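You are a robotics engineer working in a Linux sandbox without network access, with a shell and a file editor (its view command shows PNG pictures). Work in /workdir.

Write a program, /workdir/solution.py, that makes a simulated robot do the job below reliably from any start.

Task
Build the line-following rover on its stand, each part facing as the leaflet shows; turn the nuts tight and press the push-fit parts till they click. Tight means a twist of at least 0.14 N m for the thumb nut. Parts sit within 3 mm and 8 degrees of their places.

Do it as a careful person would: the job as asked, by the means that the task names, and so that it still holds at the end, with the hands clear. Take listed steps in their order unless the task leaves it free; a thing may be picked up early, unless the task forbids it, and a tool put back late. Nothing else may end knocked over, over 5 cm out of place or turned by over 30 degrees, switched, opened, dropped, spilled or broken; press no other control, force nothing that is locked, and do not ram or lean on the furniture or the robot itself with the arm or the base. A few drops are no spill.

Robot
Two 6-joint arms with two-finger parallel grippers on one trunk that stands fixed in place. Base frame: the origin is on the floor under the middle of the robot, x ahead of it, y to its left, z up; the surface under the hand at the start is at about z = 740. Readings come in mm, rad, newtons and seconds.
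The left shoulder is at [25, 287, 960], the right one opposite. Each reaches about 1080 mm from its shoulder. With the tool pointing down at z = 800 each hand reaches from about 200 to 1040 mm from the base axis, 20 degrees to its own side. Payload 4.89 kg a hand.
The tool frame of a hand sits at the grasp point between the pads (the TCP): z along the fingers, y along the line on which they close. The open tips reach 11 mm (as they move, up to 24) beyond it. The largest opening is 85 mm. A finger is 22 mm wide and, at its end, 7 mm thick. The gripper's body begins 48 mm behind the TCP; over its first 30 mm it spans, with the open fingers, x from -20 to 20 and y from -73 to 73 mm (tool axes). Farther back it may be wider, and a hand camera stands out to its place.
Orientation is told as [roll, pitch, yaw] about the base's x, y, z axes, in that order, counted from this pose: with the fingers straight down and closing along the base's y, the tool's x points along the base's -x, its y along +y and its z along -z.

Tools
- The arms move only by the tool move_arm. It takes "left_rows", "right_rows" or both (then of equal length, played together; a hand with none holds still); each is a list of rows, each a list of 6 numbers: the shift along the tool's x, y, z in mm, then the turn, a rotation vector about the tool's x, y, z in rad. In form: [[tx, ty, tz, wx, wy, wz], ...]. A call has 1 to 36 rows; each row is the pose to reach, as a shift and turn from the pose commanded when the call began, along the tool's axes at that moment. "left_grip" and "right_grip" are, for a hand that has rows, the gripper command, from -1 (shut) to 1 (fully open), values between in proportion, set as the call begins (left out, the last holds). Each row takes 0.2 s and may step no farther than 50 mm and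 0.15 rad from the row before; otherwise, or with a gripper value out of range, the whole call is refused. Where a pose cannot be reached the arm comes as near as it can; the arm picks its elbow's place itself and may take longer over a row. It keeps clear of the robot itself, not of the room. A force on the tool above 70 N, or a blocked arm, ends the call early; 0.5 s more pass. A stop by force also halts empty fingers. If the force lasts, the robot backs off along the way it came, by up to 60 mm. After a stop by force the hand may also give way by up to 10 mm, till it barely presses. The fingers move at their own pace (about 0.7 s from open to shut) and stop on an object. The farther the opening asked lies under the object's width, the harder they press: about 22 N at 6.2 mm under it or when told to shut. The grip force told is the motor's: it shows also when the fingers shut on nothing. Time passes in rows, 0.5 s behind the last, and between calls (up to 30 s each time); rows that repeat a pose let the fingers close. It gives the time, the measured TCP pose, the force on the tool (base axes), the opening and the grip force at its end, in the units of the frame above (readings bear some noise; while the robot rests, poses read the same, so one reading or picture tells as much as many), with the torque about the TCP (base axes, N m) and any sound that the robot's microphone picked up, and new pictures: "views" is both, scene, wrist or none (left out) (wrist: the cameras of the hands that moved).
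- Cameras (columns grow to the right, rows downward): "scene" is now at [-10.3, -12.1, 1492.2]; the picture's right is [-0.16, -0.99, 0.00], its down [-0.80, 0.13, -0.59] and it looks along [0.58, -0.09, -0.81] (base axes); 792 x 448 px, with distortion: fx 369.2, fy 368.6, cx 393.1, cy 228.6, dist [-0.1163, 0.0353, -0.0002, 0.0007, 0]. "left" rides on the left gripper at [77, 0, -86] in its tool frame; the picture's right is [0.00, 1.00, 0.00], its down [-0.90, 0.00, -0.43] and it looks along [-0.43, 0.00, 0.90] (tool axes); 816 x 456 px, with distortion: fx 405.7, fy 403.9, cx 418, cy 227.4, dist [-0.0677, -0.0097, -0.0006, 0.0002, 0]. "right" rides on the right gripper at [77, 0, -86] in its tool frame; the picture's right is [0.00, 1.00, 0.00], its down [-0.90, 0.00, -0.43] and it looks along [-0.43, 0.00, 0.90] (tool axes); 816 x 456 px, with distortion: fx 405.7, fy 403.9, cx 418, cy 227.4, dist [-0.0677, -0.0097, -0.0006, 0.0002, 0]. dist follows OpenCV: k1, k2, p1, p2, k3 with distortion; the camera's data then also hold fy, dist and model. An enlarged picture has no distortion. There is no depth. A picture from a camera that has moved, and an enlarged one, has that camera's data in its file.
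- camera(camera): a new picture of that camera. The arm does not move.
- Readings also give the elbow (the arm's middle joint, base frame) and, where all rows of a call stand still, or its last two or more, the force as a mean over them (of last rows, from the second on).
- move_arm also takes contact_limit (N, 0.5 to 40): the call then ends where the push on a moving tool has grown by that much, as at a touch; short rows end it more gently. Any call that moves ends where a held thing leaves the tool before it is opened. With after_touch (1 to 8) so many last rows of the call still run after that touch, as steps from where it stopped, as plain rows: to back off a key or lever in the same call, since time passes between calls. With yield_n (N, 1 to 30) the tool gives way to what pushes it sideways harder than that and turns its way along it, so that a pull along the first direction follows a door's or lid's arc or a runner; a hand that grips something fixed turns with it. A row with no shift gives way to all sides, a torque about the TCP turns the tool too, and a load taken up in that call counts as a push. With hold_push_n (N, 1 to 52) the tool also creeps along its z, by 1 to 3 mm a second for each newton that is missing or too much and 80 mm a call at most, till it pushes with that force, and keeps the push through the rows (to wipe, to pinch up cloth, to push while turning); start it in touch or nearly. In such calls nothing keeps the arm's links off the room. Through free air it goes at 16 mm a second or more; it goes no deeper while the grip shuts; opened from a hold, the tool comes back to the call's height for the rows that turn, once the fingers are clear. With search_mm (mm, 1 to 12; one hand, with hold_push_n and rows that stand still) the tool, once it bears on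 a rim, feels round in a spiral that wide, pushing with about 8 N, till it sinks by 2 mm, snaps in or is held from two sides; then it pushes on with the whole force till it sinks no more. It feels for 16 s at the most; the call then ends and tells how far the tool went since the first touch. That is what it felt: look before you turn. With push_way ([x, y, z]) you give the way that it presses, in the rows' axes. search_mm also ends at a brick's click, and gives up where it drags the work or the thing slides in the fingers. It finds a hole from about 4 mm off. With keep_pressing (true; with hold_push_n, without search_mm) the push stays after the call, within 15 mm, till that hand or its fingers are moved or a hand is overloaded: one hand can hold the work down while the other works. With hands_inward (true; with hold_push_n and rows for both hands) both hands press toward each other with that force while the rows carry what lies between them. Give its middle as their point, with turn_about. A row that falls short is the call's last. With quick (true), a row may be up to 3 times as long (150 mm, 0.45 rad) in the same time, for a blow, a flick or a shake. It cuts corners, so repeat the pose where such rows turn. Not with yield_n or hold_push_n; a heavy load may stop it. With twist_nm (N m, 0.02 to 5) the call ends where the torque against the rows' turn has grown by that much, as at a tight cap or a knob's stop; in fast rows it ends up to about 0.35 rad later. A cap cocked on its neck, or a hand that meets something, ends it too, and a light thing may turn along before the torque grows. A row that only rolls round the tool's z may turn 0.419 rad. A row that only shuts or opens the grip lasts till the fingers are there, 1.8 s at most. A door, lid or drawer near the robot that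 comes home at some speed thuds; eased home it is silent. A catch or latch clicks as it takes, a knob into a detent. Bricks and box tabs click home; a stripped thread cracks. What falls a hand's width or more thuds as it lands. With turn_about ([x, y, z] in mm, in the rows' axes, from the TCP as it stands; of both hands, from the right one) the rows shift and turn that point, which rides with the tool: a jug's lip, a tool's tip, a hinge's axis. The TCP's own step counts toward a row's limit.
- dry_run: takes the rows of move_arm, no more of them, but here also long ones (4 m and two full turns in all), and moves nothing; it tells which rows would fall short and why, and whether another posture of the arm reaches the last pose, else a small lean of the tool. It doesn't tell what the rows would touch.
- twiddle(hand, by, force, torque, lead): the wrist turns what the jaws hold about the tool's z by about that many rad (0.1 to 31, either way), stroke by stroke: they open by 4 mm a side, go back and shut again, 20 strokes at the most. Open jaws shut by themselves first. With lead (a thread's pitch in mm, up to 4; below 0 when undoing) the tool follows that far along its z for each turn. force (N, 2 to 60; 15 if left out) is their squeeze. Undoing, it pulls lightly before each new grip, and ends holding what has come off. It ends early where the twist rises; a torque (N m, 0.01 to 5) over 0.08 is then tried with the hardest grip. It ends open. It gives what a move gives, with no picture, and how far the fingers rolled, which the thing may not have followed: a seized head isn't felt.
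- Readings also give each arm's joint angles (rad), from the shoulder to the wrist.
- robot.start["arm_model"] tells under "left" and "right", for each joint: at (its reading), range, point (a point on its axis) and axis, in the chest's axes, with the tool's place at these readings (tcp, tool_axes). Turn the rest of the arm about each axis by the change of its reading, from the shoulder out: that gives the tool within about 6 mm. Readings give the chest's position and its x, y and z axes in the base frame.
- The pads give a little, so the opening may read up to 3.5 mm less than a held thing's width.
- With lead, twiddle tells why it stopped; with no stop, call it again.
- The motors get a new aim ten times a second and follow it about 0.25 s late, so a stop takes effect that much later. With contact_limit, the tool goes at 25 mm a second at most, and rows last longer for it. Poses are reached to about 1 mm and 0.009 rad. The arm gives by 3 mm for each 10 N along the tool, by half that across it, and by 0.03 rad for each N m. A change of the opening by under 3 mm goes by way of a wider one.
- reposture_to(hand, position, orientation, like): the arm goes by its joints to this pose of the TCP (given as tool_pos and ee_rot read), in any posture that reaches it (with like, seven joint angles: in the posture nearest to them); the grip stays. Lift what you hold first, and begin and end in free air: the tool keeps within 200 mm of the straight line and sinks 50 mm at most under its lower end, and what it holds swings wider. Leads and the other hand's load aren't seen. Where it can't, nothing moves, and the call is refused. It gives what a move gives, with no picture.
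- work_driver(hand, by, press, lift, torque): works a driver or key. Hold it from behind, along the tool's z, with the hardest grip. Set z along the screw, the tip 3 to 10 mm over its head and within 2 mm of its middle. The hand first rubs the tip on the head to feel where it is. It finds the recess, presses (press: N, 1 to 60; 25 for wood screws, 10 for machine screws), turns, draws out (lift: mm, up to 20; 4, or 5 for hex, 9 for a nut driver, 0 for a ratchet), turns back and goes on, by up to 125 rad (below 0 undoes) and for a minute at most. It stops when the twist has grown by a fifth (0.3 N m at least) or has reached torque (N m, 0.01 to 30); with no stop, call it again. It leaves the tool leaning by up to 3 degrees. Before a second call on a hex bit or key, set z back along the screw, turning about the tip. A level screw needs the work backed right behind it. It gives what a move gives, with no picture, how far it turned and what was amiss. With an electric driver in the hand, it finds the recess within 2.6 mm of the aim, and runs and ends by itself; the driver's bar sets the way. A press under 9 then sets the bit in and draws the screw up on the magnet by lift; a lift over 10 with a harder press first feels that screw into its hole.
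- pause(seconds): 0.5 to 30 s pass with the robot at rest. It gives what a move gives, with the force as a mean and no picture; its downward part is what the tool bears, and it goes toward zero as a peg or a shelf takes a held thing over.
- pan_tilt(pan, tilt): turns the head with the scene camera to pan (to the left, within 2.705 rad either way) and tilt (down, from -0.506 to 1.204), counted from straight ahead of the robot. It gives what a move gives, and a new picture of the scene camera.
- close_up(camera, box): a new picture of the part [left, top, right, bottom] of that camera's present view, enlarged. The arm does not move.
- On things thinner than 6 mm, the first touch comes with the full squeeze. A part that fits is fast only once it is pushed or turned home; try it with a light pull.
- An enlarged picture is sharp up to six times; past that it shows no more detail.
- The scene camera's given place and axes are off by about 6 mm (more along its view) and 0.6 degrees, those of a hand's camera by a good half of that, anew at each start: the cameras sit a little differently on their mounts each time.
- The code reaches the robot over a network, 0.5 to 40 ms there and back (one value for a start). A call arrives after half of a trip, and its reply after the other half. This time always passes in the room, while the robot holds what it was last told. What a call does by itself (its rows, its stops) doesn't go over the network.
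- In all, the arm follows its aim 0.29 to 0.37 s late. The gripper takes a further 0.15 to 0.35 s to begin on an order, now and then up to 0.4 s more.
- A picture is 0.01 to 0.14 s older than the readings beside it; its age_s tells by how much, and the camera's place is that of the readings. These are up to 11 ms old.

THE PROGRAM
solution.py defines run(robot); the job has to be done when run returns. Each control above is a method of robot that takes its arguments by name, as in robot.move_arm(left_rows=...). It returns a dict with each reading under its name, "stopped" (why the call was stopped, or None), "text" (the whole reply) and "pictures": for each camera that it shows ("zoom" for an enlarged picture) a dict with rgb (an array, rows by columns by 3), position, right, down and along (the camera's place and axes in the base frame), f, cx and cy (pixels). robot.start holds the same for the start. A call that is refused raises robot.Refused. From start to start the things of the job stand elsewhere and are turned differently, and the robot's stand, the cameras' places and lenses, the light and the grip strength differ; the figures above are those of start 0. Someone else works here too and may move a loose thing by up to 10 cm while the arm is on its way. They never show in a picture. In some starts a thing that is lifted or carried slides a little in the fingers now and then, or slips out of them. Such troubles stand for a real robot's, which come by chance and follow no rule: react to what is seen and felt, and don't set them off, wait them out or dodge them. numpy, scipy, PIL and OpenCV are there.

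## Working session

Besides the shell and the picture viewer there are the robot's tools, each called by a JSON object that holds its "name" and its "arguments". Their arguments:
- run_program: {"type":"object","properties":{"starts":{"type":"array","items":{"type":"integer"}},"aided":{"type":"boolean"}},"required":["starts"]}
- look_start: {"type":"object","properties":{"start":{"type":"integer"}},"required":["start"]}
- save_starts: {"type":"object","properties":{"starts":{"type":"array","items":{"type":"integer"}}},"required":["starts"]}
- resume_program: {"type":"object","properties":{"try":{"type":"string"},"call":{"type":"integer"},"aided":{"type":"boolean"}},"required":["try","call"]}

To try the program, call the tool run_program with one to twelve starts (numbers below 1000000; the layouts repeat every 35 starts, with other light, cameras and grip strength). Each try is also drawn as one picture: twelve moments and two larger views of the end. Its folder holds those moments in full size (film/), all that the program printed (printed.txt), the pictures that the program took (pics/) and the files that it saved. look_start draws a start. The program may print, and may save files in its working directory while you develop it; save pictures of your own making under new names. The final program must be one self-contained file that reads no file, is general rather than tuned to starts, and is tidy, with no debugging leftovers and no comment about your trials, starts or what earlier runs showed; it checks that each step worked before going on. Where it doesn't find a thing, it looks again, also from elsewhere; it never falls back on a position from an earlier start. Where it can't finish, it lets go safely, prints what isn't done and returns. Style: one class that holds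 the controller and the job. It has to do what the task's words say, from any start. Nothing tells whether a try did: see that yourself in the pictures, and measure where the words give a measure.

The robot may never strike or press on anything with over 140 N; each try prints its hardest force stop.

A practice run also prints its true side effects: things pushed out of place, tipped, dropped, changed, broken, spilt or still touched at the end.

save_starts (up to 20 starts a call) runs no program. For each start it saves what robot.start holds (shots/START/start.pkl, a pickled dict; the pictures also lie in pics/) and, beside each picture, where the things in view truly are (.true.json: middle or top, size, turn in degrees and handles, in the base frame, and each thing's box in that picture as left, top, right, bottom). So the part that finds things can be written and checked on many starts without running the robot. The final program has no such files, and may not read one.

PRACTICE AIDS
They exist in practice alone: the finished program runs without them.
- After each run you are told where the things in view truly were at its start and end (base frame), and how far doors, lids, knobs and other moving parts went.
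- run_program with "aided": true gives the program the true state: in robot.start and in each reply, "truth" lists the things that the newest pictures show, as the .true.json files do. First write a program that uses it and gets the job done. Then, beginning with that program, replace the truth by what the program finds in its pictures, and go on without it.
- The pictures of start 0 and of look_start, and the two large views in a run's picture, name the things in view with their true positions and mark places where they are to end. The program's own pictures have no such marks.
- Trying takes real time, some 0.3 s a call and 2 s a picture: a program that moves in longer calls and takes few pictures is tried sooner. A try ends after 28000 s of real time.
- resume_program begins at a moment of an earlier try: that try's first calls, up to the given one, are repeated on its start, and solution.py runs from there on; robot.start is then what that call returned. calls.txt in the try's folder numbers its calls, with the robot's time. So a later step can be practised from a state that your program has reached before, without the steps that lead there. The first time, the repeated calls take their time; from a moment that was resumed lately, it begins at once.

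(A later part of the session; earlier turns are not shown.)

```bash
cd /workdir && sed -n 1,360p src/f_job.py
```

```text
# ---------------------------------------------------------------- the job

HEADROOM = 105.0                    # above the table, nothing loose reaches this high
WORK_AREA = (65, -45, 0), (305, 480)  # its middle in the chassis' frame, and half its length and width
ON_LEVEL = stiffness((20, 20, 1), (0.005, 0.005, 0.2))
PITCH, TIGHT = 0.8, 0.2             # the studs' thread, and the twist in N m at which a nut is surely tight
FOUND = 0.2                         # the least share of evidence for a part to count as seen


class RoverBuilder:
    """Moves the arms, keeps track of where everything is, and builds the rover."""

    def __init__(self, robot):
        self.robot, self.state = robot, robot.start
        self.mounts = {hand: HAND_CAMERA for hand in SIDE}
        self.table = 740.0
        self.bases = {}      # the chassis and, once it is on, the deck, each with the parts fitted to it
        self.furniture = []  # the stand, the boards, the deck's rest and the leaflet
        self.loose = []      # the parts that lie about
        self.load = None     # the part in a hand, with its pose in the tool's frame
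        self.last_seen = None  # where the part of this step was last seen or felt
        self.clicked = False   # whether that part has been heard to click, or been turned tight
        self.grips = {}      # for each kind of part, the ways to hold it
        self.to_do = list(STEPS)

    # ------------------------------------------------------------ moving

    def tool(self, hand):
        axes = Rotation.from_euler('xyz', self.state[hand + '_ee_rot']).as_matrix() @ downward()
        return pose(self.state[hand + '_tool_pos'], axes)

    def width(self, hand):
        return self.state[hand + '_width']

    def play(self, hand, poses, opening=None, **options):
        """Moves through poses, counted from where the hand stands. False if something stopped it."""
        if opening is not None:
            options[hand + '_grip'] = float(np.clip(2 * opening / OPEN - 1, -1, 1))
        base = self.tool(hand)
        for first in range(0, len(poses), 22):
            batch = poses[first:first + 22]
            steps = [inverse(base) @ goal for goal in batch]
            rows = [np.round(np.r_[step[:3, 3], turn_vector(step[:3, :3])], 5).tolist() for step in steps]
            self.state, base = self.robot.move_arm(**{hand + '_rows': rows}, **options), batch[-1]
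            self.clicked |= any(line.startswith('heard') and ('snap' in line or 'click' in line)
                                for line in self.state['text'].splitlines())
            if self.state['stopped']:
                return False
        return True

    def move(self, hand, goal, opening=None, stride=40.0, **options):
        return self.play(hand, path(hand, self.tool(hand), goal, stride) + [goal], opening, **options)

    def stay(self, hand, rows, opening=None, **options):
        return self.play(hand, [self.tool(hand)] * rows, opening, **options)

    def home_in(self, hand, goal, within):
        """Moves gently to a pose and takes out what is left of the error."""
        for _ in range(4):
            shift, angle = gap(self.tool(hand), goal)
            if shift < within and angle < 0.006:
                break
            if not self.move(hand, goal, stride=10, contact_limit=6):
                return False
        return True

    def travel(self, hand, goal, opening=None):
        """Goes to a pose by a way that keeps clear of everything."""
        start, points = self.tool(hand), self.obstacles()
        span = (0, OPEN) if opening is not None else (self.width(hand),) * 2
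        far = np.hypot(*(goal - start)[:2, 3]) > 70

        def room(tool, floor):
            return clearance(hand, tool, span, points, floor, self.load) if reachable(hand, tool, 3) else -np.inf

        enough, best, most = min(15, room(start, self.table) - 2, room(goal, self.table) - 2), None, -np.inf
        for rise, back in sorted(itertools.product((0, 30, 60, 110, 180, 260), (0, 70, 160)), key=sum):
            height = max(start[2, 3], goal[2, 3]) + rise
            up, over = (shifted(p, (height - p[2, 3]) * Z - back * X) for p in (start, goal))
            legs = [path(hand, a, b) for a, b in ((start, up), (up, over), (over, goal))]
            floors = self.table, self.table + far * (30 if self.load else HEADROOM - 15), self.table
            least = min(room(tool, floor) for leg, floor in zip(legs, floors) for tool in leg)
            if least > most:
                best, most = legs[0] + legs[1] + legs[2], least
            if least >= enough:
                break
        if most < min(enough, 3):
            return False
        return self.play(hand, best + [goal] * 2, opening) and gap(self.tool(hand), goal)[0] < 10

    def back_off(self, hand, length=55):
        return self.move(hand, self.tool(hand) @ pose(-length * Z), stride=20)

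    def park(self, hand):
        goal = pose((480, SIDE[hand] * 500, 1080), downward())
        if gap(self.tool(hand), goal)[0] > 20 and not self.travel(hand, goal, OPEN):
            raise RuntimeError(f'the {hand} arm finds no way back')

    def use(self, hand):
        """Makes room for one hand by parking the other."""
        self.park('left' if hand == 'right' else 'right')

    # ------------------------------------------------------------ what is where

    @property
    def chassis(self):
        return self.bases['chassis'].pose

    def fixed(self):
        return list(self.bases.values()) + self.furniture

    def known(self, without=None):
        return self.fixed() + [t for t in self.loose if t is not without]

    def screens(self, part):
        """The things that may hide a part."""
        return [t for t in self.known(part) if t.kind not in BOARDS.values()
                and np.hypot(*(t.pose - part.pose)[:2, 3]) < size_of(t.body) + 120]

    def forget(self, part):
        self.loose = [t for t in self.loose if t is not part]

    def obstacles(self, things=None):
        things = self.known() if things is None else things
        points = np.concatenate([np.empty((0, 3))] + [apply(t.pose, t.body.skin) for t in things])
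        return points[points[:, 2] > self.table + 2]

    def relief(self, things, middle, extent):
        """A grid over an area, each point raised to the top of the things there."""
        lines = [np.arange(-half, half + 1, 6.0) + centre for centre, half in zip(middle, extent)]
        grid = np.stack(np.meshgrid(*lines, self.table, indexing='ij'), -1)[:, :, 0]
        points = self.obstacles(things)
        cells = np.round((points[:, :2] - grid[0, 0, :2]) / 6).astype(int)
        inside = ((cells >= 0) & (cells < grid.shape[:2])).all(1)
        np.maximum.at(grid[..., 2], tuple(cells[inside].T), points[inside, 2])
        return grid

    def floors(self, point, radius):
        """The heights at which something may rest near a point."""
        tops = self.relief([t for t in self.fixed() if t.kind is not LEAFLET], point, (radius, radius))[..., 2]
        low, high = np.percentile(tops, (5, 90))
        return np.linspace(low, high, int((high - low) / 5 + 0.5) + 1)

    def missing(self, part):
        return sum(step.kind is part for step in self.to_do) - sum(t.kind is part for t in self.loose)

    # ------------------------------------------------------------ looking

    def picture(self, camera, centre, half):
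        """An enlarged picture about a pixel, `half` rows up and down, with its camera's pose as given."""
        size = np.array(self.robot.start['pictures'][camera]['rgb'].shape[1::-1])
        half = size * np.clip(half / size[1], 0.1, 0.5)
        centre = np.clip(centre, half, size - half)
        frame_box = [int(round(v)) for v in np.r_[centre - half, centre + half]]
        picture = self.robot.close_up(camera=camera, box=frame_box)['pictures']['zoom']
        axes = Rotation.from_matrix(np.transpose([picture[way] for way in ('right', 'down', 'along')])).as_matrix()
        return picture, pose(picture['position'], axes)

    def look(self, hand, point, radius, screens=()):
        """A view of what lies within a radius of a point, by a hand's camera from where it stands."""
        lens, tool = self.robot.start['pictures'][hand], self.tool(hand)
        local = apply(inverse(tool @ self.mounts[hand]), point)
        scale = lens['f'] / local[2]
        picture, given = self.picture(hand, local[:2] * scale + (lens['cx'], lens['cy']), radius * scale)
        tool[:3, :3] = given[:3, :3] @ HAND_CAMERA[:3, :3].T
        view = make_view(picture, tool @ self.mounts[hand],
                         [(shape(fingers(self.width(hand)), 50), tool)] + [(t.body, t.pose) for t in screens])
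        view.tool = tool
        return view

    def go_and_look(self, hand, point, radius, cost, ranges=(220, 290, 370), without=None):
        """Looks at a point from the place that costs least and gives a free sight. None if there is none."""
        others = [t for t in self.known(without) if np.hypot(*(t.pose[:3, 3] - point)[:2]) < size_of(t.body) + 120]
        points, options = self.obstacles(), []
        for far, yaw, lean in itertools.product(ranges, np.arange(-4, 4) * np.pi / 4, (0.35, 0, -0.3, -0.6)):
            axes = downward(yaw, lean)
            tool = pose(point - axes @ apply(HAND_CAMERA, far * Z), axes)
            if reachable(hand, tool):
                options.append((cost(tool, axes @ HAND_CAMERA[:3, 2]) + (far - ranges[0]) / 250, tool))

        def hindrance(tool):
            if clearance(hand, tool, (OPEN, OPEN), points, self.table + HEADROOM - 20) < 20:
                return np.inf
            eye = apply(tool, HAND_CAMERA[:3, 3])
            depths = [cast(t.body, apply(inverse(t.pose), eye), unit([point - eye]) @ t.pose[:3, :3]).min() for t in others]
            return 2.0 * (min(depths, default=np.inf) < np.linalg.norm(point - eye) - 15)

        self.use(hand)
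        tool = cheapest(options, hindrance)[1]
        if tool is None or not self.travel(hand, tool, OPEN):
            return None
        return self.look(hand, point, radius, self.screens(without) if without else ())

    def look_anew(self, hand, point, radius, views, **options):
        """Adds a view of a point from a direction unlike those of the views so far."""
        roll = posture(hand, self.tool(hand)).roll
        wanted = 0.75 if len(views) < 2 else 1.3

        def cost(tool, sight):
            novelty = min((np.arccos(np.clip(sight @ unit(point - v.eye), -1, 1)) for v in views), default=wanted)
            slant = np.arccos(-sight[2])
            return (3 * max(wanted - novelty, 0) + 0.1 * abs(posture(hand, tool).roll - roll)
                    + abs(slant - 0.45) * (1.0 if len(views) < 2 else 0.2))

        view = self.go_and_look(hand, point, radius, cost, **options)
        if view:
            views.append(view)
        return view

    def hand_for(self, point):
        return 'left' if point[1] > 0 else 'right'

    # ------------------------------------------------------------ getting to know the room

    def find_stand(self):
        """Finds the chassis and the leaflet, roughly, with the head's camera."""
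        square = resting_turns(CHASSIS, np.arange(-0.3, 0.31, 0.1))
        for pan in (0.0, 0.35, -0.35):
            self.state = self.robot.pan_tilt(pan=pan, tilt=0.8)
            lens = self.state['pictures']['scene']
            view = make_view(*self.picture('scene', np.array([lens['cx'], lens['cy']]), 0.4 * lens['f']))
            height = self.table + TABLE_BELOW_CHASSIS
            guesses = [guess for spot in spots(CHASSIS, [view], [], (700, 0), (300, 450), [height], 5)
                       for guess in search(CHASSIS, spot, [view], 70, [height - 3], square, keep=1)]
            fits = [rate(CHASSIS.body, refine(CHASSIS.body, guess, [view], (8, 4, 2), ON_LEVEL)[0], [view])
                    for guess in guesses]
            best = max(fits, key=lambda fit: fit.total, default=None)
            if best and best.share > FOUND:
                break
        else:
            raise RuntimeError('the chassis is nowhere to be seen')
        self.bases['chassis'] = thing(CHASSIS, best.pose)
        behind = apply(self.chassis, (250, -110, 0))
        self.state = self.robot.pan_tilt(pan=float(np.arctan2(behind[1], behind[0])), tilt=0.65)
        view = make_view(*self.picture('scene', np.array([lens['cx'], lens['cy']]), 0.45 * lens['f']))
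        leaflet = search(LEAFLET, behind, [view], 170, [self.table], resting_turns(LEAFLET, np.arange(-0.8, 0.81, 0.1)))[0]
        self.furniture = [thing(LEAFLET, refine(LEAFLET.body, leaflet, [view], (24, 12, 6), ON_LEVEL)[0])]

    def calibrate(self, hand):
        """Measures how a hand's camera sits on its mount by looking at the chassis from several sides."""
        views, fits = [], []
        for yaw, lean in ((0, 0.35), (0, -0.6), (0.8, 0), (1.6, -0.3), (-0.8, 0.35), (-1.6, -0.3), (-2.4, 0.35)):
            wanted = pose(axes=downward(yaw * SIDE[hand], lean))
            view = self.go_and_look(hand, apply(self.chassis, (5, 0, 0)), 200,
                                    lambda tool, sight: gap(tool, wanted)[1], (190, 240, 300))
            if not view:
                continue
            guess = fits[0][0] if fits else search(CHASSIS, self.chassis[:3, 3], [view], 30, [self.chassis[2, 3] - 3],
                                                   [self.chassis[:3, :3]])[0]
            fit = refine(CHASSIS.body, guess, [view], (8, 5, 2.5, 1.2, 0.7))
            if rate(CHASSIS.body, fit[0], [view]).share > 0.35:
                views.append(view)
                fits.append(fit)
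        if len(views) < 4:
            raise RuntimeError(f'the {hand} camera gets too few views of the chassis')
        error, place = hand_eye(views, fits)
        self.mounts[hand] = self.mounts[hand] @ error
        self.bases['chassis'].pose = pose(place[:3, 3], between(place[:3, 2], Z) @ place[:3, :3])
        self.table = place[2, 3] - TABLE_BELOW_CHASSIS

    def sweep(self, hand, slant=0.0):
        """Views from above of a hand's side of the work area."""
        views = []
        for row, x in enumerate((265, 140, 15, -110)):
            for y in (140, 350)[::1 if row % 2 else -1]:
                point = apply(self.chassis, (x, SIDE[hand] * y, -TABLE_BELOW_CHASSIS))
                views.append(self.go_and_look(hand, point, 400, lambda tool, sight: abs(np.arccos(-sight[2]) - slant)
                                              + gap(tool, pose(axes=downward(0, 0.35 - slant)))[1], (320, 400, 480)))
        return [view for view in views if view]

    def find_furniture(self, views):
        leaflet = self.furniture[0]
        leaflet.pose = refine(LEAFLET.body, leaflet.pose, views, (12, 6, 3), ON_LEVEL)[0]
        self.furniture.append(thing(STAND, self.chassis))
        for side, part in BOARDS.items():
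            near = apply(self.chassis, (-50, side * 244, -24))
            chosen = sorted(views, key=lambda view: np.linalg.norm(view.eye - near))[:5]
            guess = search(part, near, chosen, 60, [self.table], resting_turns(part, np.arange(-0.3, 0.31, 0.05)))[0]
            self.furniture.append(thing(part, refine(part.body, guess, chosen, (10, 5, 2), ON_LEVEL)[0]))

    def identify(self, part, views, places, count, reach=None):
        """Tries the part at some places; gives up to `count` things that are well borne out and not yet known."""
        size, fits = size_of(part.body), []
        for place in places:
            chosen = best_views(views, place, min(size, 30))
            if chosen:
                guesses = search(part, place, chosen, reach or 8 + 0.5 * size, self.floors(place, size + (reach or 0)),
                                 resting_turns(part), tilts=1, keep=3)
                fits += settle(part, guesses, chosen)[:1]
        found = []
        for fit in sorted(fits, key=lambda fit: -fit.share):
            core = apply(fit.pose, part.body.centre[:1])
            taken = any(distance(t.body.solids, apply(inverse(t.pose), core))[0] < 1.5 for t in self.known() + found)
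            if fit.share > FOUND and not taken and len(found) < count:
                found.append(thing(part, fit.pose))
        return found

    def find_parts(self, part, views, middle, extent):
        """Adds to the loose parts the missing ones of a kind that the views show within an area."""
        count = self.missing(part)
        if count > 0:
            heights = [self.table + 12] + [self.table + 72] * (part is MAST) + [self.table + 36] * (part in (SONAR, WHEEL))
            places = spots(part, views, self.known(), middle, extent, heights, 2 * count + 4)
            self.loose += self.identify(part, views, places, count)

    def survey(self):
        for hand in SIDE:
            self.park(hand)
        self.find_stand()
        views = []
        for hand in ('right', 'left'):
            self.calibrate(hand)
            views += self.sweep(hand)
        self.find_furniture(views)
        middle, extent = apply(self.chassis, WORK_AREA[0]), WORK_AREA[1]
        self.find_parts(DECK, views, middle, extent)
        places = spots(DECK_REST, views, self.known(), middle, extent, [self.table + 12], 4)
        self.furniture += self.identify(DECK_REST, views, places, 1, reach=60)
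        for part in (CONTROLLER, RED_MOTOR, BLUE_MOTOR, SONAR, WHEEL, CELL, MAST, SENSOR, NUT, SPACER):
            self.find_parts(part, views, middle, extent)

    def locate(self, part):
        """Looks closely at a loose part until its pose is beyond doubt. False if it is not there."""
        kind_, size = part.kind, size_of(part.body)
        hand, near, views = self.hand_for(part.pose[:3, 3]), part.pose[:3, 3], []
        for _ in range(6):
            if not self.look_anew(hand, near, 1.2 * size + 16, views, without=part):
                break
            if len(views) < 2:
                continue
            guesses = search(kind_, near, views[-3:], 18, self.floors(near, size), resting_turns(kind_), tilts=2)
            fits = settle(kind_, guesses + [part.pose], views, (size / 5 + 2, size / 10 + 1, 1.5, 0.8))
            part.pose, part.views = fits[0].pose, views
            if fits[0].share < FOUND and len(views) > 2:
                return False
            if fits[0].share > FOUND and all(fits[0].total - fit.total > min(0.06 * fits[0].total, 25) for fit in fits[1:]):
                return True
        return len(views) > 1 and fits[0].share > FOUND

    def hunt(self, part, near):
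        """Looks for a missing part about a place, and then all over the work area from above and aslant."""
        if near is not None:
            near, views = np.r_[near[:2], self.table + 10], []
            for _ in range(3):
                self.look_anew(self.hand_for(near), near, 170, views, ranges=(340, 420))
            self.find_parts(part, views, near, (170, 170))
            if self.missing(part) > 0:
                self.loose += self.identify(part, views, [near], 1, reach=50)
        for slant in (0.0, 0.7):
            if not any(t.kind is part for t in self.loose):
                views = self.sweep('left', slant) + self.sweep('right', slant)
                self.find_parts(part, views, apply(self.chassis, WORK_AREA[0]), np.add(WORK_AREA[1], 90))
                if self.missing(part) > 0:
                    tiles = apply(self.chassis, list(itertools.product((-80, 0, 80), (-40, 40), [0])))
                    self.loose += self.identify(part, views, tiles, 1, reach=55)

    # ------------------------------------------------------------ planning
```

```bash
cd /workdir && sed -n 360,710p src/f_job.py; cat dev/build.py; ls dev; cat dev/tail_log.py 2>/dev/null
```

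```text
    def hardship(self, hand, tool, opening, points, way_in=(0, 0, 0)):
        """What it costs in room and reach to work at a tool pose that is reached from above or along `way_in`."""
        before = shifted(tool, -np.array(way_in))
        if not all(reachable(hand, p) for p in (tool, tool @ pose(-55 * Z), shifted(before, 20 * Z))):
            return np.inf
        room = clearance(hand, tool, opening, points, self.table, most=4)
        if room > 0.7 and np.any(way_in):
            room = clearance(hand, before, opening, points, self.table, most=room)
        if room < 0.7:
            return np.inf
        stance = posture(hand, tool)
        return (3 * (1 - room / 4) ** 2 + max(1 - stance.spare / 70, 0) + max(abs(stance.roll) - 2.2, 0)
                + 0.001 * np.hypot(*(tool[:2, 3] - (60, SIDE[hand] * 420))))

    def plan(self, part, things, goals, way_in=(0, 0, 0), play=4.5):
        """The best way to take a loose part from among some things and bring it to one of its goals, or None.

        `goals` gives for a grip the (cost, pose) pairs of where the part may go.
        """
        if part.kind.name not in self.grips:
            self.grips[part.kind.name] = grips(part.kind)
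        places, points, options = np.array(look_alikes(part.kind, part.pose)), self.obstacles(things), []
        for grip in self.grips[part.kind.name]:
            tools = places @ grip.tool
            costs = 1.5 * lean_of(tools) ** 2 + 2 * slope_of(tools)
            takes = [(costs[i] + more, (places[i], min(grip.width + spread, OPEN)))
                     for i in np.nonzero((lean_of(tools) < 1.1) & (slope_of(tools) < 0.55))[0]
                     for spread, more in ((13, 0), (7, 0.6), (4, 1.8))]
            ends = takes and goals(grip)
            if ends:
                least = sum(min(cost for cost, _ in pairs) for pairs in (takes, ends))
                options += [(grip.cost + least, Record(hand=hand, grip=grip, takes=takes, ends=ends, least=least))
                            for hand in SIDE]

        def extra(plan):
            hand, grip = plan.hand, plan.grip
            cost, take = cheapest(plan.takes, lambda take: self.hardship(
                hand, take[0] @ grip.tool, (grip.width, take[1]), points))
            if take is None:
                return np.inf
            plan.place, plan.opening = take
            more, plan.goal = cheapest(plan.ends, lambda goal: self.hardship(
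                hand, goal @ grip.tool, (grip.width, grip.width + play), points, way_in))
            return cost + more - plan.least

        return cheapest(options, extra, patience=60)[1]

    def plan_seating(self, part, step, things):
        """The best way to carry a part straight to its seat, or None."""
        base = self.bases[step.on].pose
        seats = base @ np.array(look_alikes(step.kind, step.pose))

        def goals(grip):
            tools = seats @ grip.tool
            outward = (unit((tools - self.chassis)[:, :3, 3] * (1, 1, 0)) * tools[:, :3, 0]).sum(1)
            costs = 3 * lean_of(tools) + 0.15 * (1 + outward)
            return [(costs[i], seats[i]) for i in np.nonzero((lean_of(tools) < step.kind.lean) & (slope_of(tools) < 0.05))[0]]

        return self.plan(part, things, goals, base[:3, :3] @ step.way * (step.kind.engage + 6))

    def free_spots(self, part, avoid):
        """Level places with room for a part and the fingers, those that both hands reach best first."""
        grid = self.relief(self.known(part), apply(self.chassis, (10, 0, 0)), (200, 400))
        tops, found = grid[..., 2].astype(np.float32), []
        for margin in (30, 15):
            across = 2 * int((size_of(part.body) + margin) / 6) + 1
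            disc = cv2.getStructuringElement(cv2.MORPH_ELLIPSE, (across, across))
            level = (cv2.dilate(tops, disc) - cv2.erode(tops, disc) < 2) & (tops < self.table + 10)
            level[:across // 2] = False
            found += [(max(np.hypot(*(p[:2] - (60, side * 420))) for side in (1, -1)) + 10 * (30 - margin), p)
                      for p in grid[level] if all(np.hypot(*(p - q)[:2]) > 90 for q in avoid)]
        kept = []
        for _, place in sorted(found, key=lambda pair: pair[0]):
            if len(kept) < 8 and all(np.linalg.norm(place - other) > 60 for other in kept):
                kept.append(place)
        return kept

    def plan_relay(self, part, things, avoid=()):
        """The best way to put a part down in a free place, as nearly upright as can be, or None."""
        stands = [pose(place + 3 * Z, turn(Z * yaw)) for place in self.free_spots(part, avoid)
                  for yaw in (0, np.pi / 2, -np.pi / 2, np.pi)]
        rests = []
        for up in part.kind.rests:
            axes = between(up, Z)
            upset, height = np.arccos(up[2]), lowest(part.body, axes)
            rests += [(6 * upset + 0.03 * height, place) for place in look_alikes(part.kind, pose(height * Z, axes), np.pi / 4)]

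        def goals(grip):
            fit = [(cost + lean_of(tool) ** 2, place) for cost, place in rests
                   if slope_of(tool := place @ grip.tool) < 0.05 and lean_of(tool) < 0.95]
            return [(cost + 0.06 * rank, stand @ place) for cost, place in sorted(fit, key=lambda pair: pair[0])[:2]
                    for rank, stand in enumerate(stands)]

        return self.plan(part, things, goals, play=10)

    # ------------------------------------------------------------ handling

    def holding(self, hand):
        return self.load is not None and abs(self.width(hand) - self.load.grip.width + 0.8) < 3

    def grasp(self, part, plan):
        """Closes the fingers on a part as planned. False if it has been moved, or if the fingers don't get it."""
        hand, grip = plan.hand, plan.grip
        self.use(hand)
        if not self.travel(hand, plan.place @ grip.tool @ pose(-55 * Z), plan.opening):
            return False
        view = self.look(hand, part.pose[:3, 3], 1.2 * size_of(part.body) + 10, self.screens(part))
        place = refine(part.body, plan.place, part.views[-2:] + [view], (1.5, 0.8))[0]
        fit = rate(part.body, place, [view], 0.6)
        if fit.share < 0.6 * FOUND and fit.amount > 30:
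            return False
        goal = nearest_alike(part.kind, place, plan.place) @ grip.tool
        down = self.move(hand, goal @ pose(-32 * Z)) and self.move(hand, goal, stride=8, contact_limit=5)
        if (down and self.home_in(hand, goal, 0.8)) or gap(self.tool(hand), goal)[0] < 2:
            self.stay(hand, 1, 0)
            held = inverse(self.tool(hand)) @ goal @ inverse(grip.tool)
            held[1, 3] = inverse(grip.tool)[1, 3]
            self.load = Record(kind=part.kind, body=part.body, grip=grip, pose=held)
            if self.holding(hand):
                self.forget(part)
                return True
            self.load = None
            self.stay(hand, 1, plan.opening)
        self.back_off(hand)
        return False

    def lift(self, hand):
        self.move(hand, shifted(self.tool(hand), 25 * Z), stride=10, contact_limit=12)

    def let_go(self, hand, play):
        """Opens the fingers a little and draws the hand back. Gives the part, now loose, where it was last felt."""
        part, width = thing(self.load.kind, self.tool(hand) @ self.load.pose), self.load.grip.width
        self.load = None
        self.loose.append(part)
        self.stay(hand, 1, min(width + play, OPEN))
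        self.back_off(hand)
        return part

    def lose(self, hand):
        """Takes note that the part has slipped out of the fingers."""
        self.last_seen, self.load = apply(self.tool(hand), self.load.pose[:3, 3]), None
        self.back_off(hand, 25)

    def put_down(self, hand, place):
        """Sets the held part down at a pose, or failing that, right below where it is."""
        goal = place @ inverse(self.load.pose)
        if self.holding(hand) and self.travel(hand, shifted(goal, 20 * Z)):
            self.move(hand, shifted(goal, -4 * Z), stride=3, contact_limit=3)
        elif self.holding(hand):
            self.move(hand, shifted(self.tool(hand), (self.table - self.tool(hand)[2, 3]) * Z), stride=5, contact_limit=3)
        if self.holding(hand):
            self.last_seen = self.let_go(hand, 10).pose[:3, 3]
        else:
            self.lose(hand)

    def put_aside(self, hand):
        """Sets the held part down in a free place, turned as it is."""
        part = thing(self.load.kind, self.tool(hand) @ self.load.pose)
        axes, points = part.pose[:3, :3], self.obstacles()
        places = [pose(spot + Z * lowest(part.body, axes), axes) for spot in self.free_spots(part, ())]
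        self.put_down(hand, min(places, default=part.pose, key=lambda place: self.hardship(
            hand, shifted(place, 3 * Z) @ inverse(self.load.pose), (self.width(hand), self.width(hand) + 10), points)))

    def aim(self, hand, step, place):
        """Finds the held part and its base in one view. Gives the tool's pose for the part's place on that base."""
        load, base = self.load, self.bases[step.on]
        view = self.look(hand, apply(self.tool(hand), load.pose[:3, 3]), max(45, 0.8 * size_of(load.body)),
                         [t for t in self.bases.values() if t is not base])
        belief = stiffness((0.6, 0.15, 0.6), (0.01, 0.03, 0.01), view.tool[:3, :3])
        fit = rate(load.body, refine(load.body, view.tool @ load.pose, [view], (2, 1.2, 0.7), belief)[0], [view])
        belief = stiffness((8, 0.15, 8), (0.01, 0.3, 0.01), view.tool[:3, :3])
        slid = rate(load.body, refine(load.body, view.tool @ load.pose, [view], (9, 5, 2.5, 1.2, 0.7), belief)[0], [view])
        if slid.total > fit.total + 0.1 * fit.amount:
            fit = slid
        load.pose = inverse(view.tool) @ nearest_alike(load.kind, fit.pose, view.tool @ load.pose)
        view.screens.append((load.body, fit.pose))
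        base.pose = refine(base.body, base.pose, [view], (3, 1.5, 0.8), stiffness((1.5, 1.5, 0.2), (0.002, 0.002, 0.015)))[0]
        return base.pose @ place @ inverse(load.pose)

    def push(self, hand, way, force, rows=6, **options):
        self.stay(hand, rows, hold_push_n=force, push_way=(way @ self.tool(hand)[:3, :3]).tolist(), **options)

    def insert(self, hand, step, goal):
        """Feels the held part into its seat, whose tool pose is `goal`. True once it is past the seat's rim."""
        part, way = step.kind, self.way(step)

        def short():
            return (goal - self.tool(hand))[:3, 3] @ way

        def outside():
            return not self.clicked and short() > part.engage - 2 and self.holding(hand)

        self.home_in(hand, shifted(goal, -way * (part.engage + 3)), 0.3)
        self.move(hand, shifted(self.tool(hand), way * (short() + 1.5)), stride=2, contact_limit=3.5)
        if outside():
            self.push(hand, way, 6)
        if outside():
            self.push(hand, way, max(part.push, 8), rows=3, search_mm=2)
        if outside() or not self.holding(hand):
            return False
        for force in (0.5 * part.push, part.push, part.push + 6):
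            if part.push and not self.clicked:
                self.push(hand, way, force, rows=8)
        if not part.push and part is not NUT and short() > 1:
            self.move(hand, shifted(self.tool(hand), way * (short() + 1.5)), stride=2, contact_limit=5)
        return True

    def tighten(self, hand, step):
        """Turns the held nut, which sits on its stud, until the twist says that it is tight."""
        tool, stud = self.tool(hand), self.seat_of(step)[:3, 3]
        upright = pose(np.r_[stud[:2], tool[2, 3]], between(tool[:3, 2], -Z) @ tool[:3, :3])
        if (gap(tool, upright) > np.array([1.0, 0.03])).any():
            self.stay(hand, 1, self.load.grip.width + 8)
            self.home_in(hand, upright, 0.4)
        for _ in range(6):
            self.state = self.robot.twiddle(hand=hand, by=25, lead=PITCH, torque=TIGHT)
            if 'torque asked for' in self.state['text']:
                return True
            if self.tool(hand)[2, 3] < tool[2, 3] - NUT.engage - 1:
                break
        return False

    def seat(self, hand, step, place):
        """Takes the held part to its seat, given on its base, and puts it in. True if it is then fast there."""
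        part, base = step.kind, self.bases[step.on]
        for attempt in range(3):
            hover = shifted(base.pose @ place @ inverse(self.load.pose), -self.way(step) * (part.engage + 8))
            arrived = self.move(hand, hover, stride=8) if attempt else self.travel(hand, hover)
            if not (arrived and self.holding(hand)):
                break
            if self.insert(hand, step, self.aim(hand, step, place)):
                return self.finish(hand, step)
            if not self.holding(hand):
                break
        if self.holding(hand):
            self.move(hand, shifted(self.tool(hand), -10 * self.way(step)), stride=5)
            self.put_aside(hand)
        else:
            self.lose(hand)
        return False

    def finish(self, hand, step):
        """Tightens or releases the part that has gone into its seat. True if it is fast and seen to sit there."""
        if step.kind is NUT:
            self.clicked = self.tighten(hand, step)
        part = self.let_go(hand, 10 if step.kind is NUT else 4.5)
        place = self.seat_of(step)
        self.last_seen = place[:3, 3]
        self.stay(hand, 1, OPEN)
        view = self.look(hand, place[:3, 3], 1.2 * size_of(part.body) + 15, self.bases.values())
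        belief = stiffness(2.0, 0.05)
        part.pose = refine(part.body, place, [view], (3, 1.5, 0.8), belief)[0]
        fit = rate(part.body, part.pose, [view])
        return fit.share > FOUND / 2 and self.accept(part, step)

    def accept(self, part, step):
        """Counts a part to the rover if it sits true and has been made fast."""
        shift, angle = difference(part.kind, part.pose, self.seat_of(step))
        if shift > 2.4 or angle > 0.11 or ((step.kind.push or step.kind is NUT) and not self.clicked):
            return False
        self.forget(part)
        if step.kind is DECK:
            self.bases['deck'] = thing(DECK, pose(part.pose[:3, 3], between(part.pose[:3, 2], Z) @ part.pose[:3, :3]))
        else:
            base = self.bases[step.on]
            base.body = shape(base.body.solids + moved(part.body.solids, step.pose), base.body.spacing)
        return True

    # ------------------------------------------------------------ building

    def seat_of(self, step):
        return self.bases[step.on].pose @ step.pose

    def way(self, step):
        return self.bases[step.on].pose[:3, :3] @ step.way

    def entered(self, part, step):
        """Whether a part is in its seat at least part of the way."""
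        offset, way = (self.seat_of(step) - part.pose)[:3, 3], self.way(step)
        return (np.linalg.norm(np.cross(offset, way)) < 3 and offset @ way < max(step.kind.engage - 2, 4)
                and difference(part.kind, part.pose, self.seat_of(step))[1] < 0.2)

    def work_on(self, part, step):
        """Brings a part that has just been located nearer to being fitted. True once it is."""
        if self.entered(part, step) and self.accept(part, step):
            return True
        things = self.known(part)
        plan = self.plan_seating(part, step, things)
        if plan and self.entered(part, step):
            if not self.grasp(part, plan):
                return False
            for force in (0.5 * step.kind.push + 5, step.kind.push + 6):
                if not self.clicked and step.kind is not NUT:
                    self.push(plan.hand, self.way(step), force, rows=8)
            return self.finish(plan.hand, step)
        self.clicked = False
        if plan:
            if self.grasp(part, plan):
                self.lift(plan.hand)
                return self.seat(plan.hand, step, inverse(self.bases[step.on].pose) @ plan.goal)
            return False
        plan = self.plan_relay(part, things)
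        if not plan:
            raise RuntimeError(f'no hand finds a way to take the {part.kind.name}')
        if self.grasp(part, plan):
            self.lift(plan.hand)
            self.put_down(plan.hand, shifted(plan.goal, -3 * Z))
        return False

    def do(self, step):
        """Does one step of the leaflet, starting afresh whenever something goes amiss."""
        self.last_seen, self.clicked = None, False
        for _ in range(12):
            near = self.seat_of(step)[:3, 3] if self.last_seen is None else self.last_seen
            choice = sorted((t for t in self.loose if t.kind is step.kind), key=lambda t: np.linalg.norm(t.pose[:3, 3] - near))
            if not choice or (self.last_seen is not None and np.linalg.norm(choice[0].pose[:3, 3] - near) > 25):
                self.hunt(step.kind, self.last_seen)
                if not any(t.kind is step.kind for t in self.loose):
                    return False
                self.last_seen = None
                continue
            part = choice[0]
            found = self.locate(part)
            self.last_seen = part.pose[:3, 3]
            if not found:
                self.forget(part)
            elif self.work_on(part, step):
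                return True
        return False

    def build(self):
        try:
            self.survey()
            while self.to_do and self.do(self.to_do[0]):
                self.to_do.pop(0)
            for hand in SIDE:
                self.park(hand)
        except RuntimeError as error:
            print('Stopped:', error)
        print('Not done: ' + ', '.join(step.kind.name for step in self.to_do) if self.to_do else 'The rover is built.')


def run(robot):
    RoverBuilder(robot).build()
"""build.py [log [RUN STEP [UNTIL]] | devfile ...]: writes solution.py from src plus optional dev tails"""
import glob,sys,json
src=''.join(open(f).read() for f in sorted(glob.glob('/workdir/src/[a-z]_*.py')))
a=sys.argv[1:]
if a[:1]==['log']:
    src+='\n\n'+open('/workdir/dev/tail_log.py').read()
    if len(a)==2: src+=f'\n_UNTIL={a[1]}\n'
    if len(a)>2:
        run=glob.glob(f'/workdir/runs/{a[1]}*')[0]; S=json.load(open(run+'/states.json'))[a[2]]
        src+=f'\n_RESUME={S!r}\n'; print('resume',run.split('/')[-1],'call',S['call'])
        if len(a)>3: src+=f'_UNTIL={a[3]}\n'
else:
    for f in a: src+='\n\n'+open(f).read()
compile(src,'solution.py','exec'); open('/workdir/solution.py','w').write(src); print(src.count('\n'),'lines')
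ba.py
base0.py
build.py
cam.py
dims.py
dump.py
exp.py
lib.py
measure.py
mont.py
ortho.py
rect.py
survey0.py
tail_collect.py
tail_log.py
tail_survey.py
tools.py
import pickle,time,traceback,os,json
_RESUME=None; _UNTIL=99
np.set_printoptions(precision=2,suppress=True,linewidth=200)
_B=RoverBuilder; _LOG=[]; _T0=time.time(); _OUT=open('trace.txt','w'); _N=[0]; _CPU={}
def _say(*a): print(f'[{time.time()-_T0:4.0f}s c{_N[0]}]',*a,file=_OUT,flush=True)
def _brief(T): return f"{T[:3,3].round(1)} z{T[:3,2].round(2)} x{T[:3,0].round(2)}"
def _tw(a,b): return (twist_between(a,b)*[1,1,1,57.3,57.3,57.3]).round(2)
def _wrap(name,after=None,before=None):
    f=getattr(_B,name)
    def g(self,*a,**k):
        pre=before(self,*a,**k) if before else None
        t=time.process_time(); r=f(self,*a,**k); _CPU[name]=_CPU.get(name,0)+time.process_time()-t
        if after: after(self,r,pre,*a,**k)
        return r
    setattr(_B,name,g)
def _extra(st): return [l for l in st['text'].split('\n') if not l.startswith(('left','right','chest','head','time'))]
_wrap('picture',lambda s,r,p,*a: setattr(s,'_pic',r[0]))
def _look(s,v,p,hand,point,radius,screens=()):
    v.n=len(_LOG); _LOG.append(dict(hand=hand,tool=v.tool,width=s.width(hand),pic=s._pic,point=np.array(point),radius=radius,call=_N[0],load=s.load and (s.load.kind.name,s.load.pose.copy()),step=len(STEPS)-len(s.to_do)))
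_wrap('look',_look)
def _play(s,r,p,hand,poses,opening=None,**o):
    x=_extra(s.state)
    if x or o.get('hold_push_n'):
        g=getattr(s,'_goal',None); d=(s.tool(hand)-g)[:3,3] if g is not None else ''
        _say('   .',{k:v for k,v in o.items() if k!='push_way'},'d',d,'F',s.state[hand+'_wrist_force'],'w',s.width(hand),[l.replace('the force on the tool changed by as much as was asked; the commanded pose now','touch')[:70 if 'asked' in l else 150] for l in x])
_wrap('play',_play)
_wrap('travel',lambda s,r,p,hand,goal,*a,**k: r or _say('  TRAVEL FAILED',hand,_brief(goal),'from',_brief(s.tool(hand))))
_wrap('go_and_look',lambda s,r,p,hand,pt,*a,**k: r or _say('  NO LOOK',hand,pt))
def _surv(s,r,p):
    _say('chassis',_brief(s.chassis),[(h,_tw(HAND_CAMERA,s.mounts[h])) for h in SIDE],'missing',[x.kind.name for x in STEPS if s.missing(x.kind)>0]); s._survey=[(t.kind.name,t.pose.copy()) for t in s.known()]
_wrap('survey',_surv)
_wrap('find_parts'); _wrap('calibrate'); _wrap('find_furniture'); _wrap('sweep')
def _loc(s,r,p,part):
    vs=getattr(part,'views',[]); f=rate(part.body,part.pose,vs)
    _say(' locate',part.kind.name,r,_brief(part.pose),'moved',np.round(difference(part.kind,p,part.pose),2),'views',[v.n for v in vs],'share',round(f.share,2))
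    _LOG[-1].setdefault('notes',[]).append(('locate',part.kind.name,part.pose.copy(),[v.n for v in vs],r))
_wrap('locate',_loc,lambda s,part: part.pose.copy())
_wrap('hunt',lambda s,r,p,part,near: _say(' HUNT',part.name,near,[_brief(t.pose) for t in s.loose if t.kind is part]))
def _plan(name):
    def f(s,r,p,part,*a,**k):
        if not r: return _say(' '+name,'NONE')
        t=r.place@r.grip.tool; g=r.goal@r.grip.tool
        _say(' '+name,r.hand,'w',r.grip.width,'open',r.opening,'cost',round(r.grip.cost,1),'take z',t[:3,2].round(2),'goal',_brief(g),'spare',round(posture(r.hand,t).spare))
    return f
_wrap('plan_seating',_plan('plan')); _wrap('plan_relay',_plan('RELAY'))
_wrap('grasp',lambda s,r,p,part,plan: _say(' take' if r else ' TAKE FAILED','w',s.width(plan.hand),r and _tw(inverse(plan.grip.tool),s.load.pose),'view',len(_LOG)-1))
def _aim(s,r,p,hand,step,place):
    s._goal=r; _say(' aim held',_tw(p[0],s.load.pose),'base',_tw(p[1],s.bases[step.on].pose),'view',len(_LOG)-1)
    _LOG[-1].setdefault('notes',[]).append(('aim',s.load.kind.name,s.load.pose.copy(),s.bases[step.on].pose.copy()))
_wrap('aim',_aim,lambda s,hand,step,place:(s.load.pose.copy(),s.bases[step.on].pose.copy()))
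def _ins(s,r,p,hand,step,goal): _say(' insert' if r else ' INSERT FAILED','d',(s.tool(hand)-goal)[:3,3],'w',s.width(hand))
_wrap('insert',_ins)
_wrap('tighten',lambda s,r,p,hand,*a: _say(' tighten',r,(s.tool(hand)-s._goal)[:3,3],_extra(s.state)))
_wrap('let_go',lambda s,r,p,*a: setattr(s,'_goal',None))
_wrap('put_down',lambda s,r,p,*a: _say(' put down',s.last_seen))
_wrap('lose',lambda s,r,p,*a: _say(' LOST',s.last_seen))
def _acc(s,r,p,part,step):
    if not hasattr(part,'views'): _LOG[-1].setdefault('notes',[]).append(('seated',step.kind.name,s.bases[step.on].pose.copy(),part.pose.copy()))
    _say(' seated' if r else ' NOT SEATED','view',len(_LOG)-1,_tw(p,nearest_alike(part.kind,part.pose,p)),'clicked',s.clicked)
_wrap('accept',_acc,lambda s,part,step: s.seat_of(step))
_wrap('finish',lambda s,r,p,hand,step: r or _say(' FINISH FAILED view',len(_LOG)-1))
_KINDS={k.name:k for k in [RED_MOTOR,BLUE_MOTOR,WHEEL,CELL,SENSOR,SPACER,DECK,NUT,CONTROLLER,SONAR,MAST,CHASSIS,STAND,DECK_REST,LEAFLET]}
_KINDS.update({'b1':BOARDS[1],'b-1':BOARDS[-1]}); _NAME={id(k):n for n,k in _KINDS.items()}
_STATES={}
def _pack(t): return (_NAME[id(t.kind)],t.pose.tolist())
def _do(s,step):
    n=len(STEPS)-len(s.to_do); _say('==',n,step.kind.name)
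    _STATES[n]=dict(lens={k:[p['f'],p['cx'],p['cy'],p['rgb'].shape] for k,p in s.robot.start['pictures'].items()},call=_N[0],n=n,table=s.table,mounts={h:m.tolist() for h,m in s.mounts.items()},bases={k:_pack(t) for k,t in s.bases.items()},furniture=[_pack(t) for t in s.furniture],loose=[_pack(t) for t in s.loose])
    json.dump(_STATES,open('states.json','w'))
_wrap('do',None,_do)
def _restore(s,S):
    up=lambda p: thing(_KINDS[p[0]],np.array(p[1]))
    s.table=S['table']; s.mounts={h:np.array(m) for h,m in S['mounts'].items()}; s.bases={k:up(p) for k,p in S['bases'].items()}
    s.furniture=[up(p) for p in S['furniture']]; s.loose=[up(p) for p in S['loose']]; s.to_do=list(STEPS[S['n']:]); _N[0]=S['call']
    for st in STEPS[:S['n']]:
        if st.kind is not DECK:
            base=s.bases[st.on]; base.body=shape(base.body.solids+moved(st.kind.body.solids,st.pose),base.body.spacing)
    s.to_do_all=s.to_do
class _Count:
    def __init__(s,r): s._r=r
    def __getattr__(s,n):
        v=getattr(s._r,n)
        if n=='start' and _RESUME: return {**v,'pictures':{k:dict(f=f,cx=cx,cy=cy,rgb=np.zeros(sh,np.uint8)) for k,(f,cx,cy,sh) in _RESUME['lens'].items()}}
        if n in('start','Refused'): return v
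        def f(*a,**k):
            _N[0]+=1; r=v(*a,**k)
            if n=='twiddle': _say('   twiddle',r[k['hand']+'_tool_pos'],_extra(r))
            return r
        return f
def run(robot):
    b=_B(_Count(robot))
    if _RESUME:
        _restore(b,_RESUME); b.survey=lambda: None
        if 'left_tool_pos' not in b.state: b.state=robot.pause(seconds=0.5)
    _real_do=b.do
    b.do=lambda step: len(STEPS)-len(b.to_do)<_UNTIL and _real_do(step)
    try: b.build()
    except Exception: traceback.print_exc(); traceback.print_exc(file=_OUT)
    _say('cpu',{k:round(v) for k,v in _CPU.items() if v>2})
    pickle.dump(dict(log=_LOG,mounts=b.mounts,table=b.table,things=getattr(b,'_survey',[(t.kind.name,t.pose) for t in b.known()])),open('log.pkl','wb'))
    print('real',round(time.time()-_T0),'s;',[l.strip()[:60] for l in open('trace.txt') if any(w in l for w in('FAILED','NOT SEATED','HUNT','LOST'))][:6])
```

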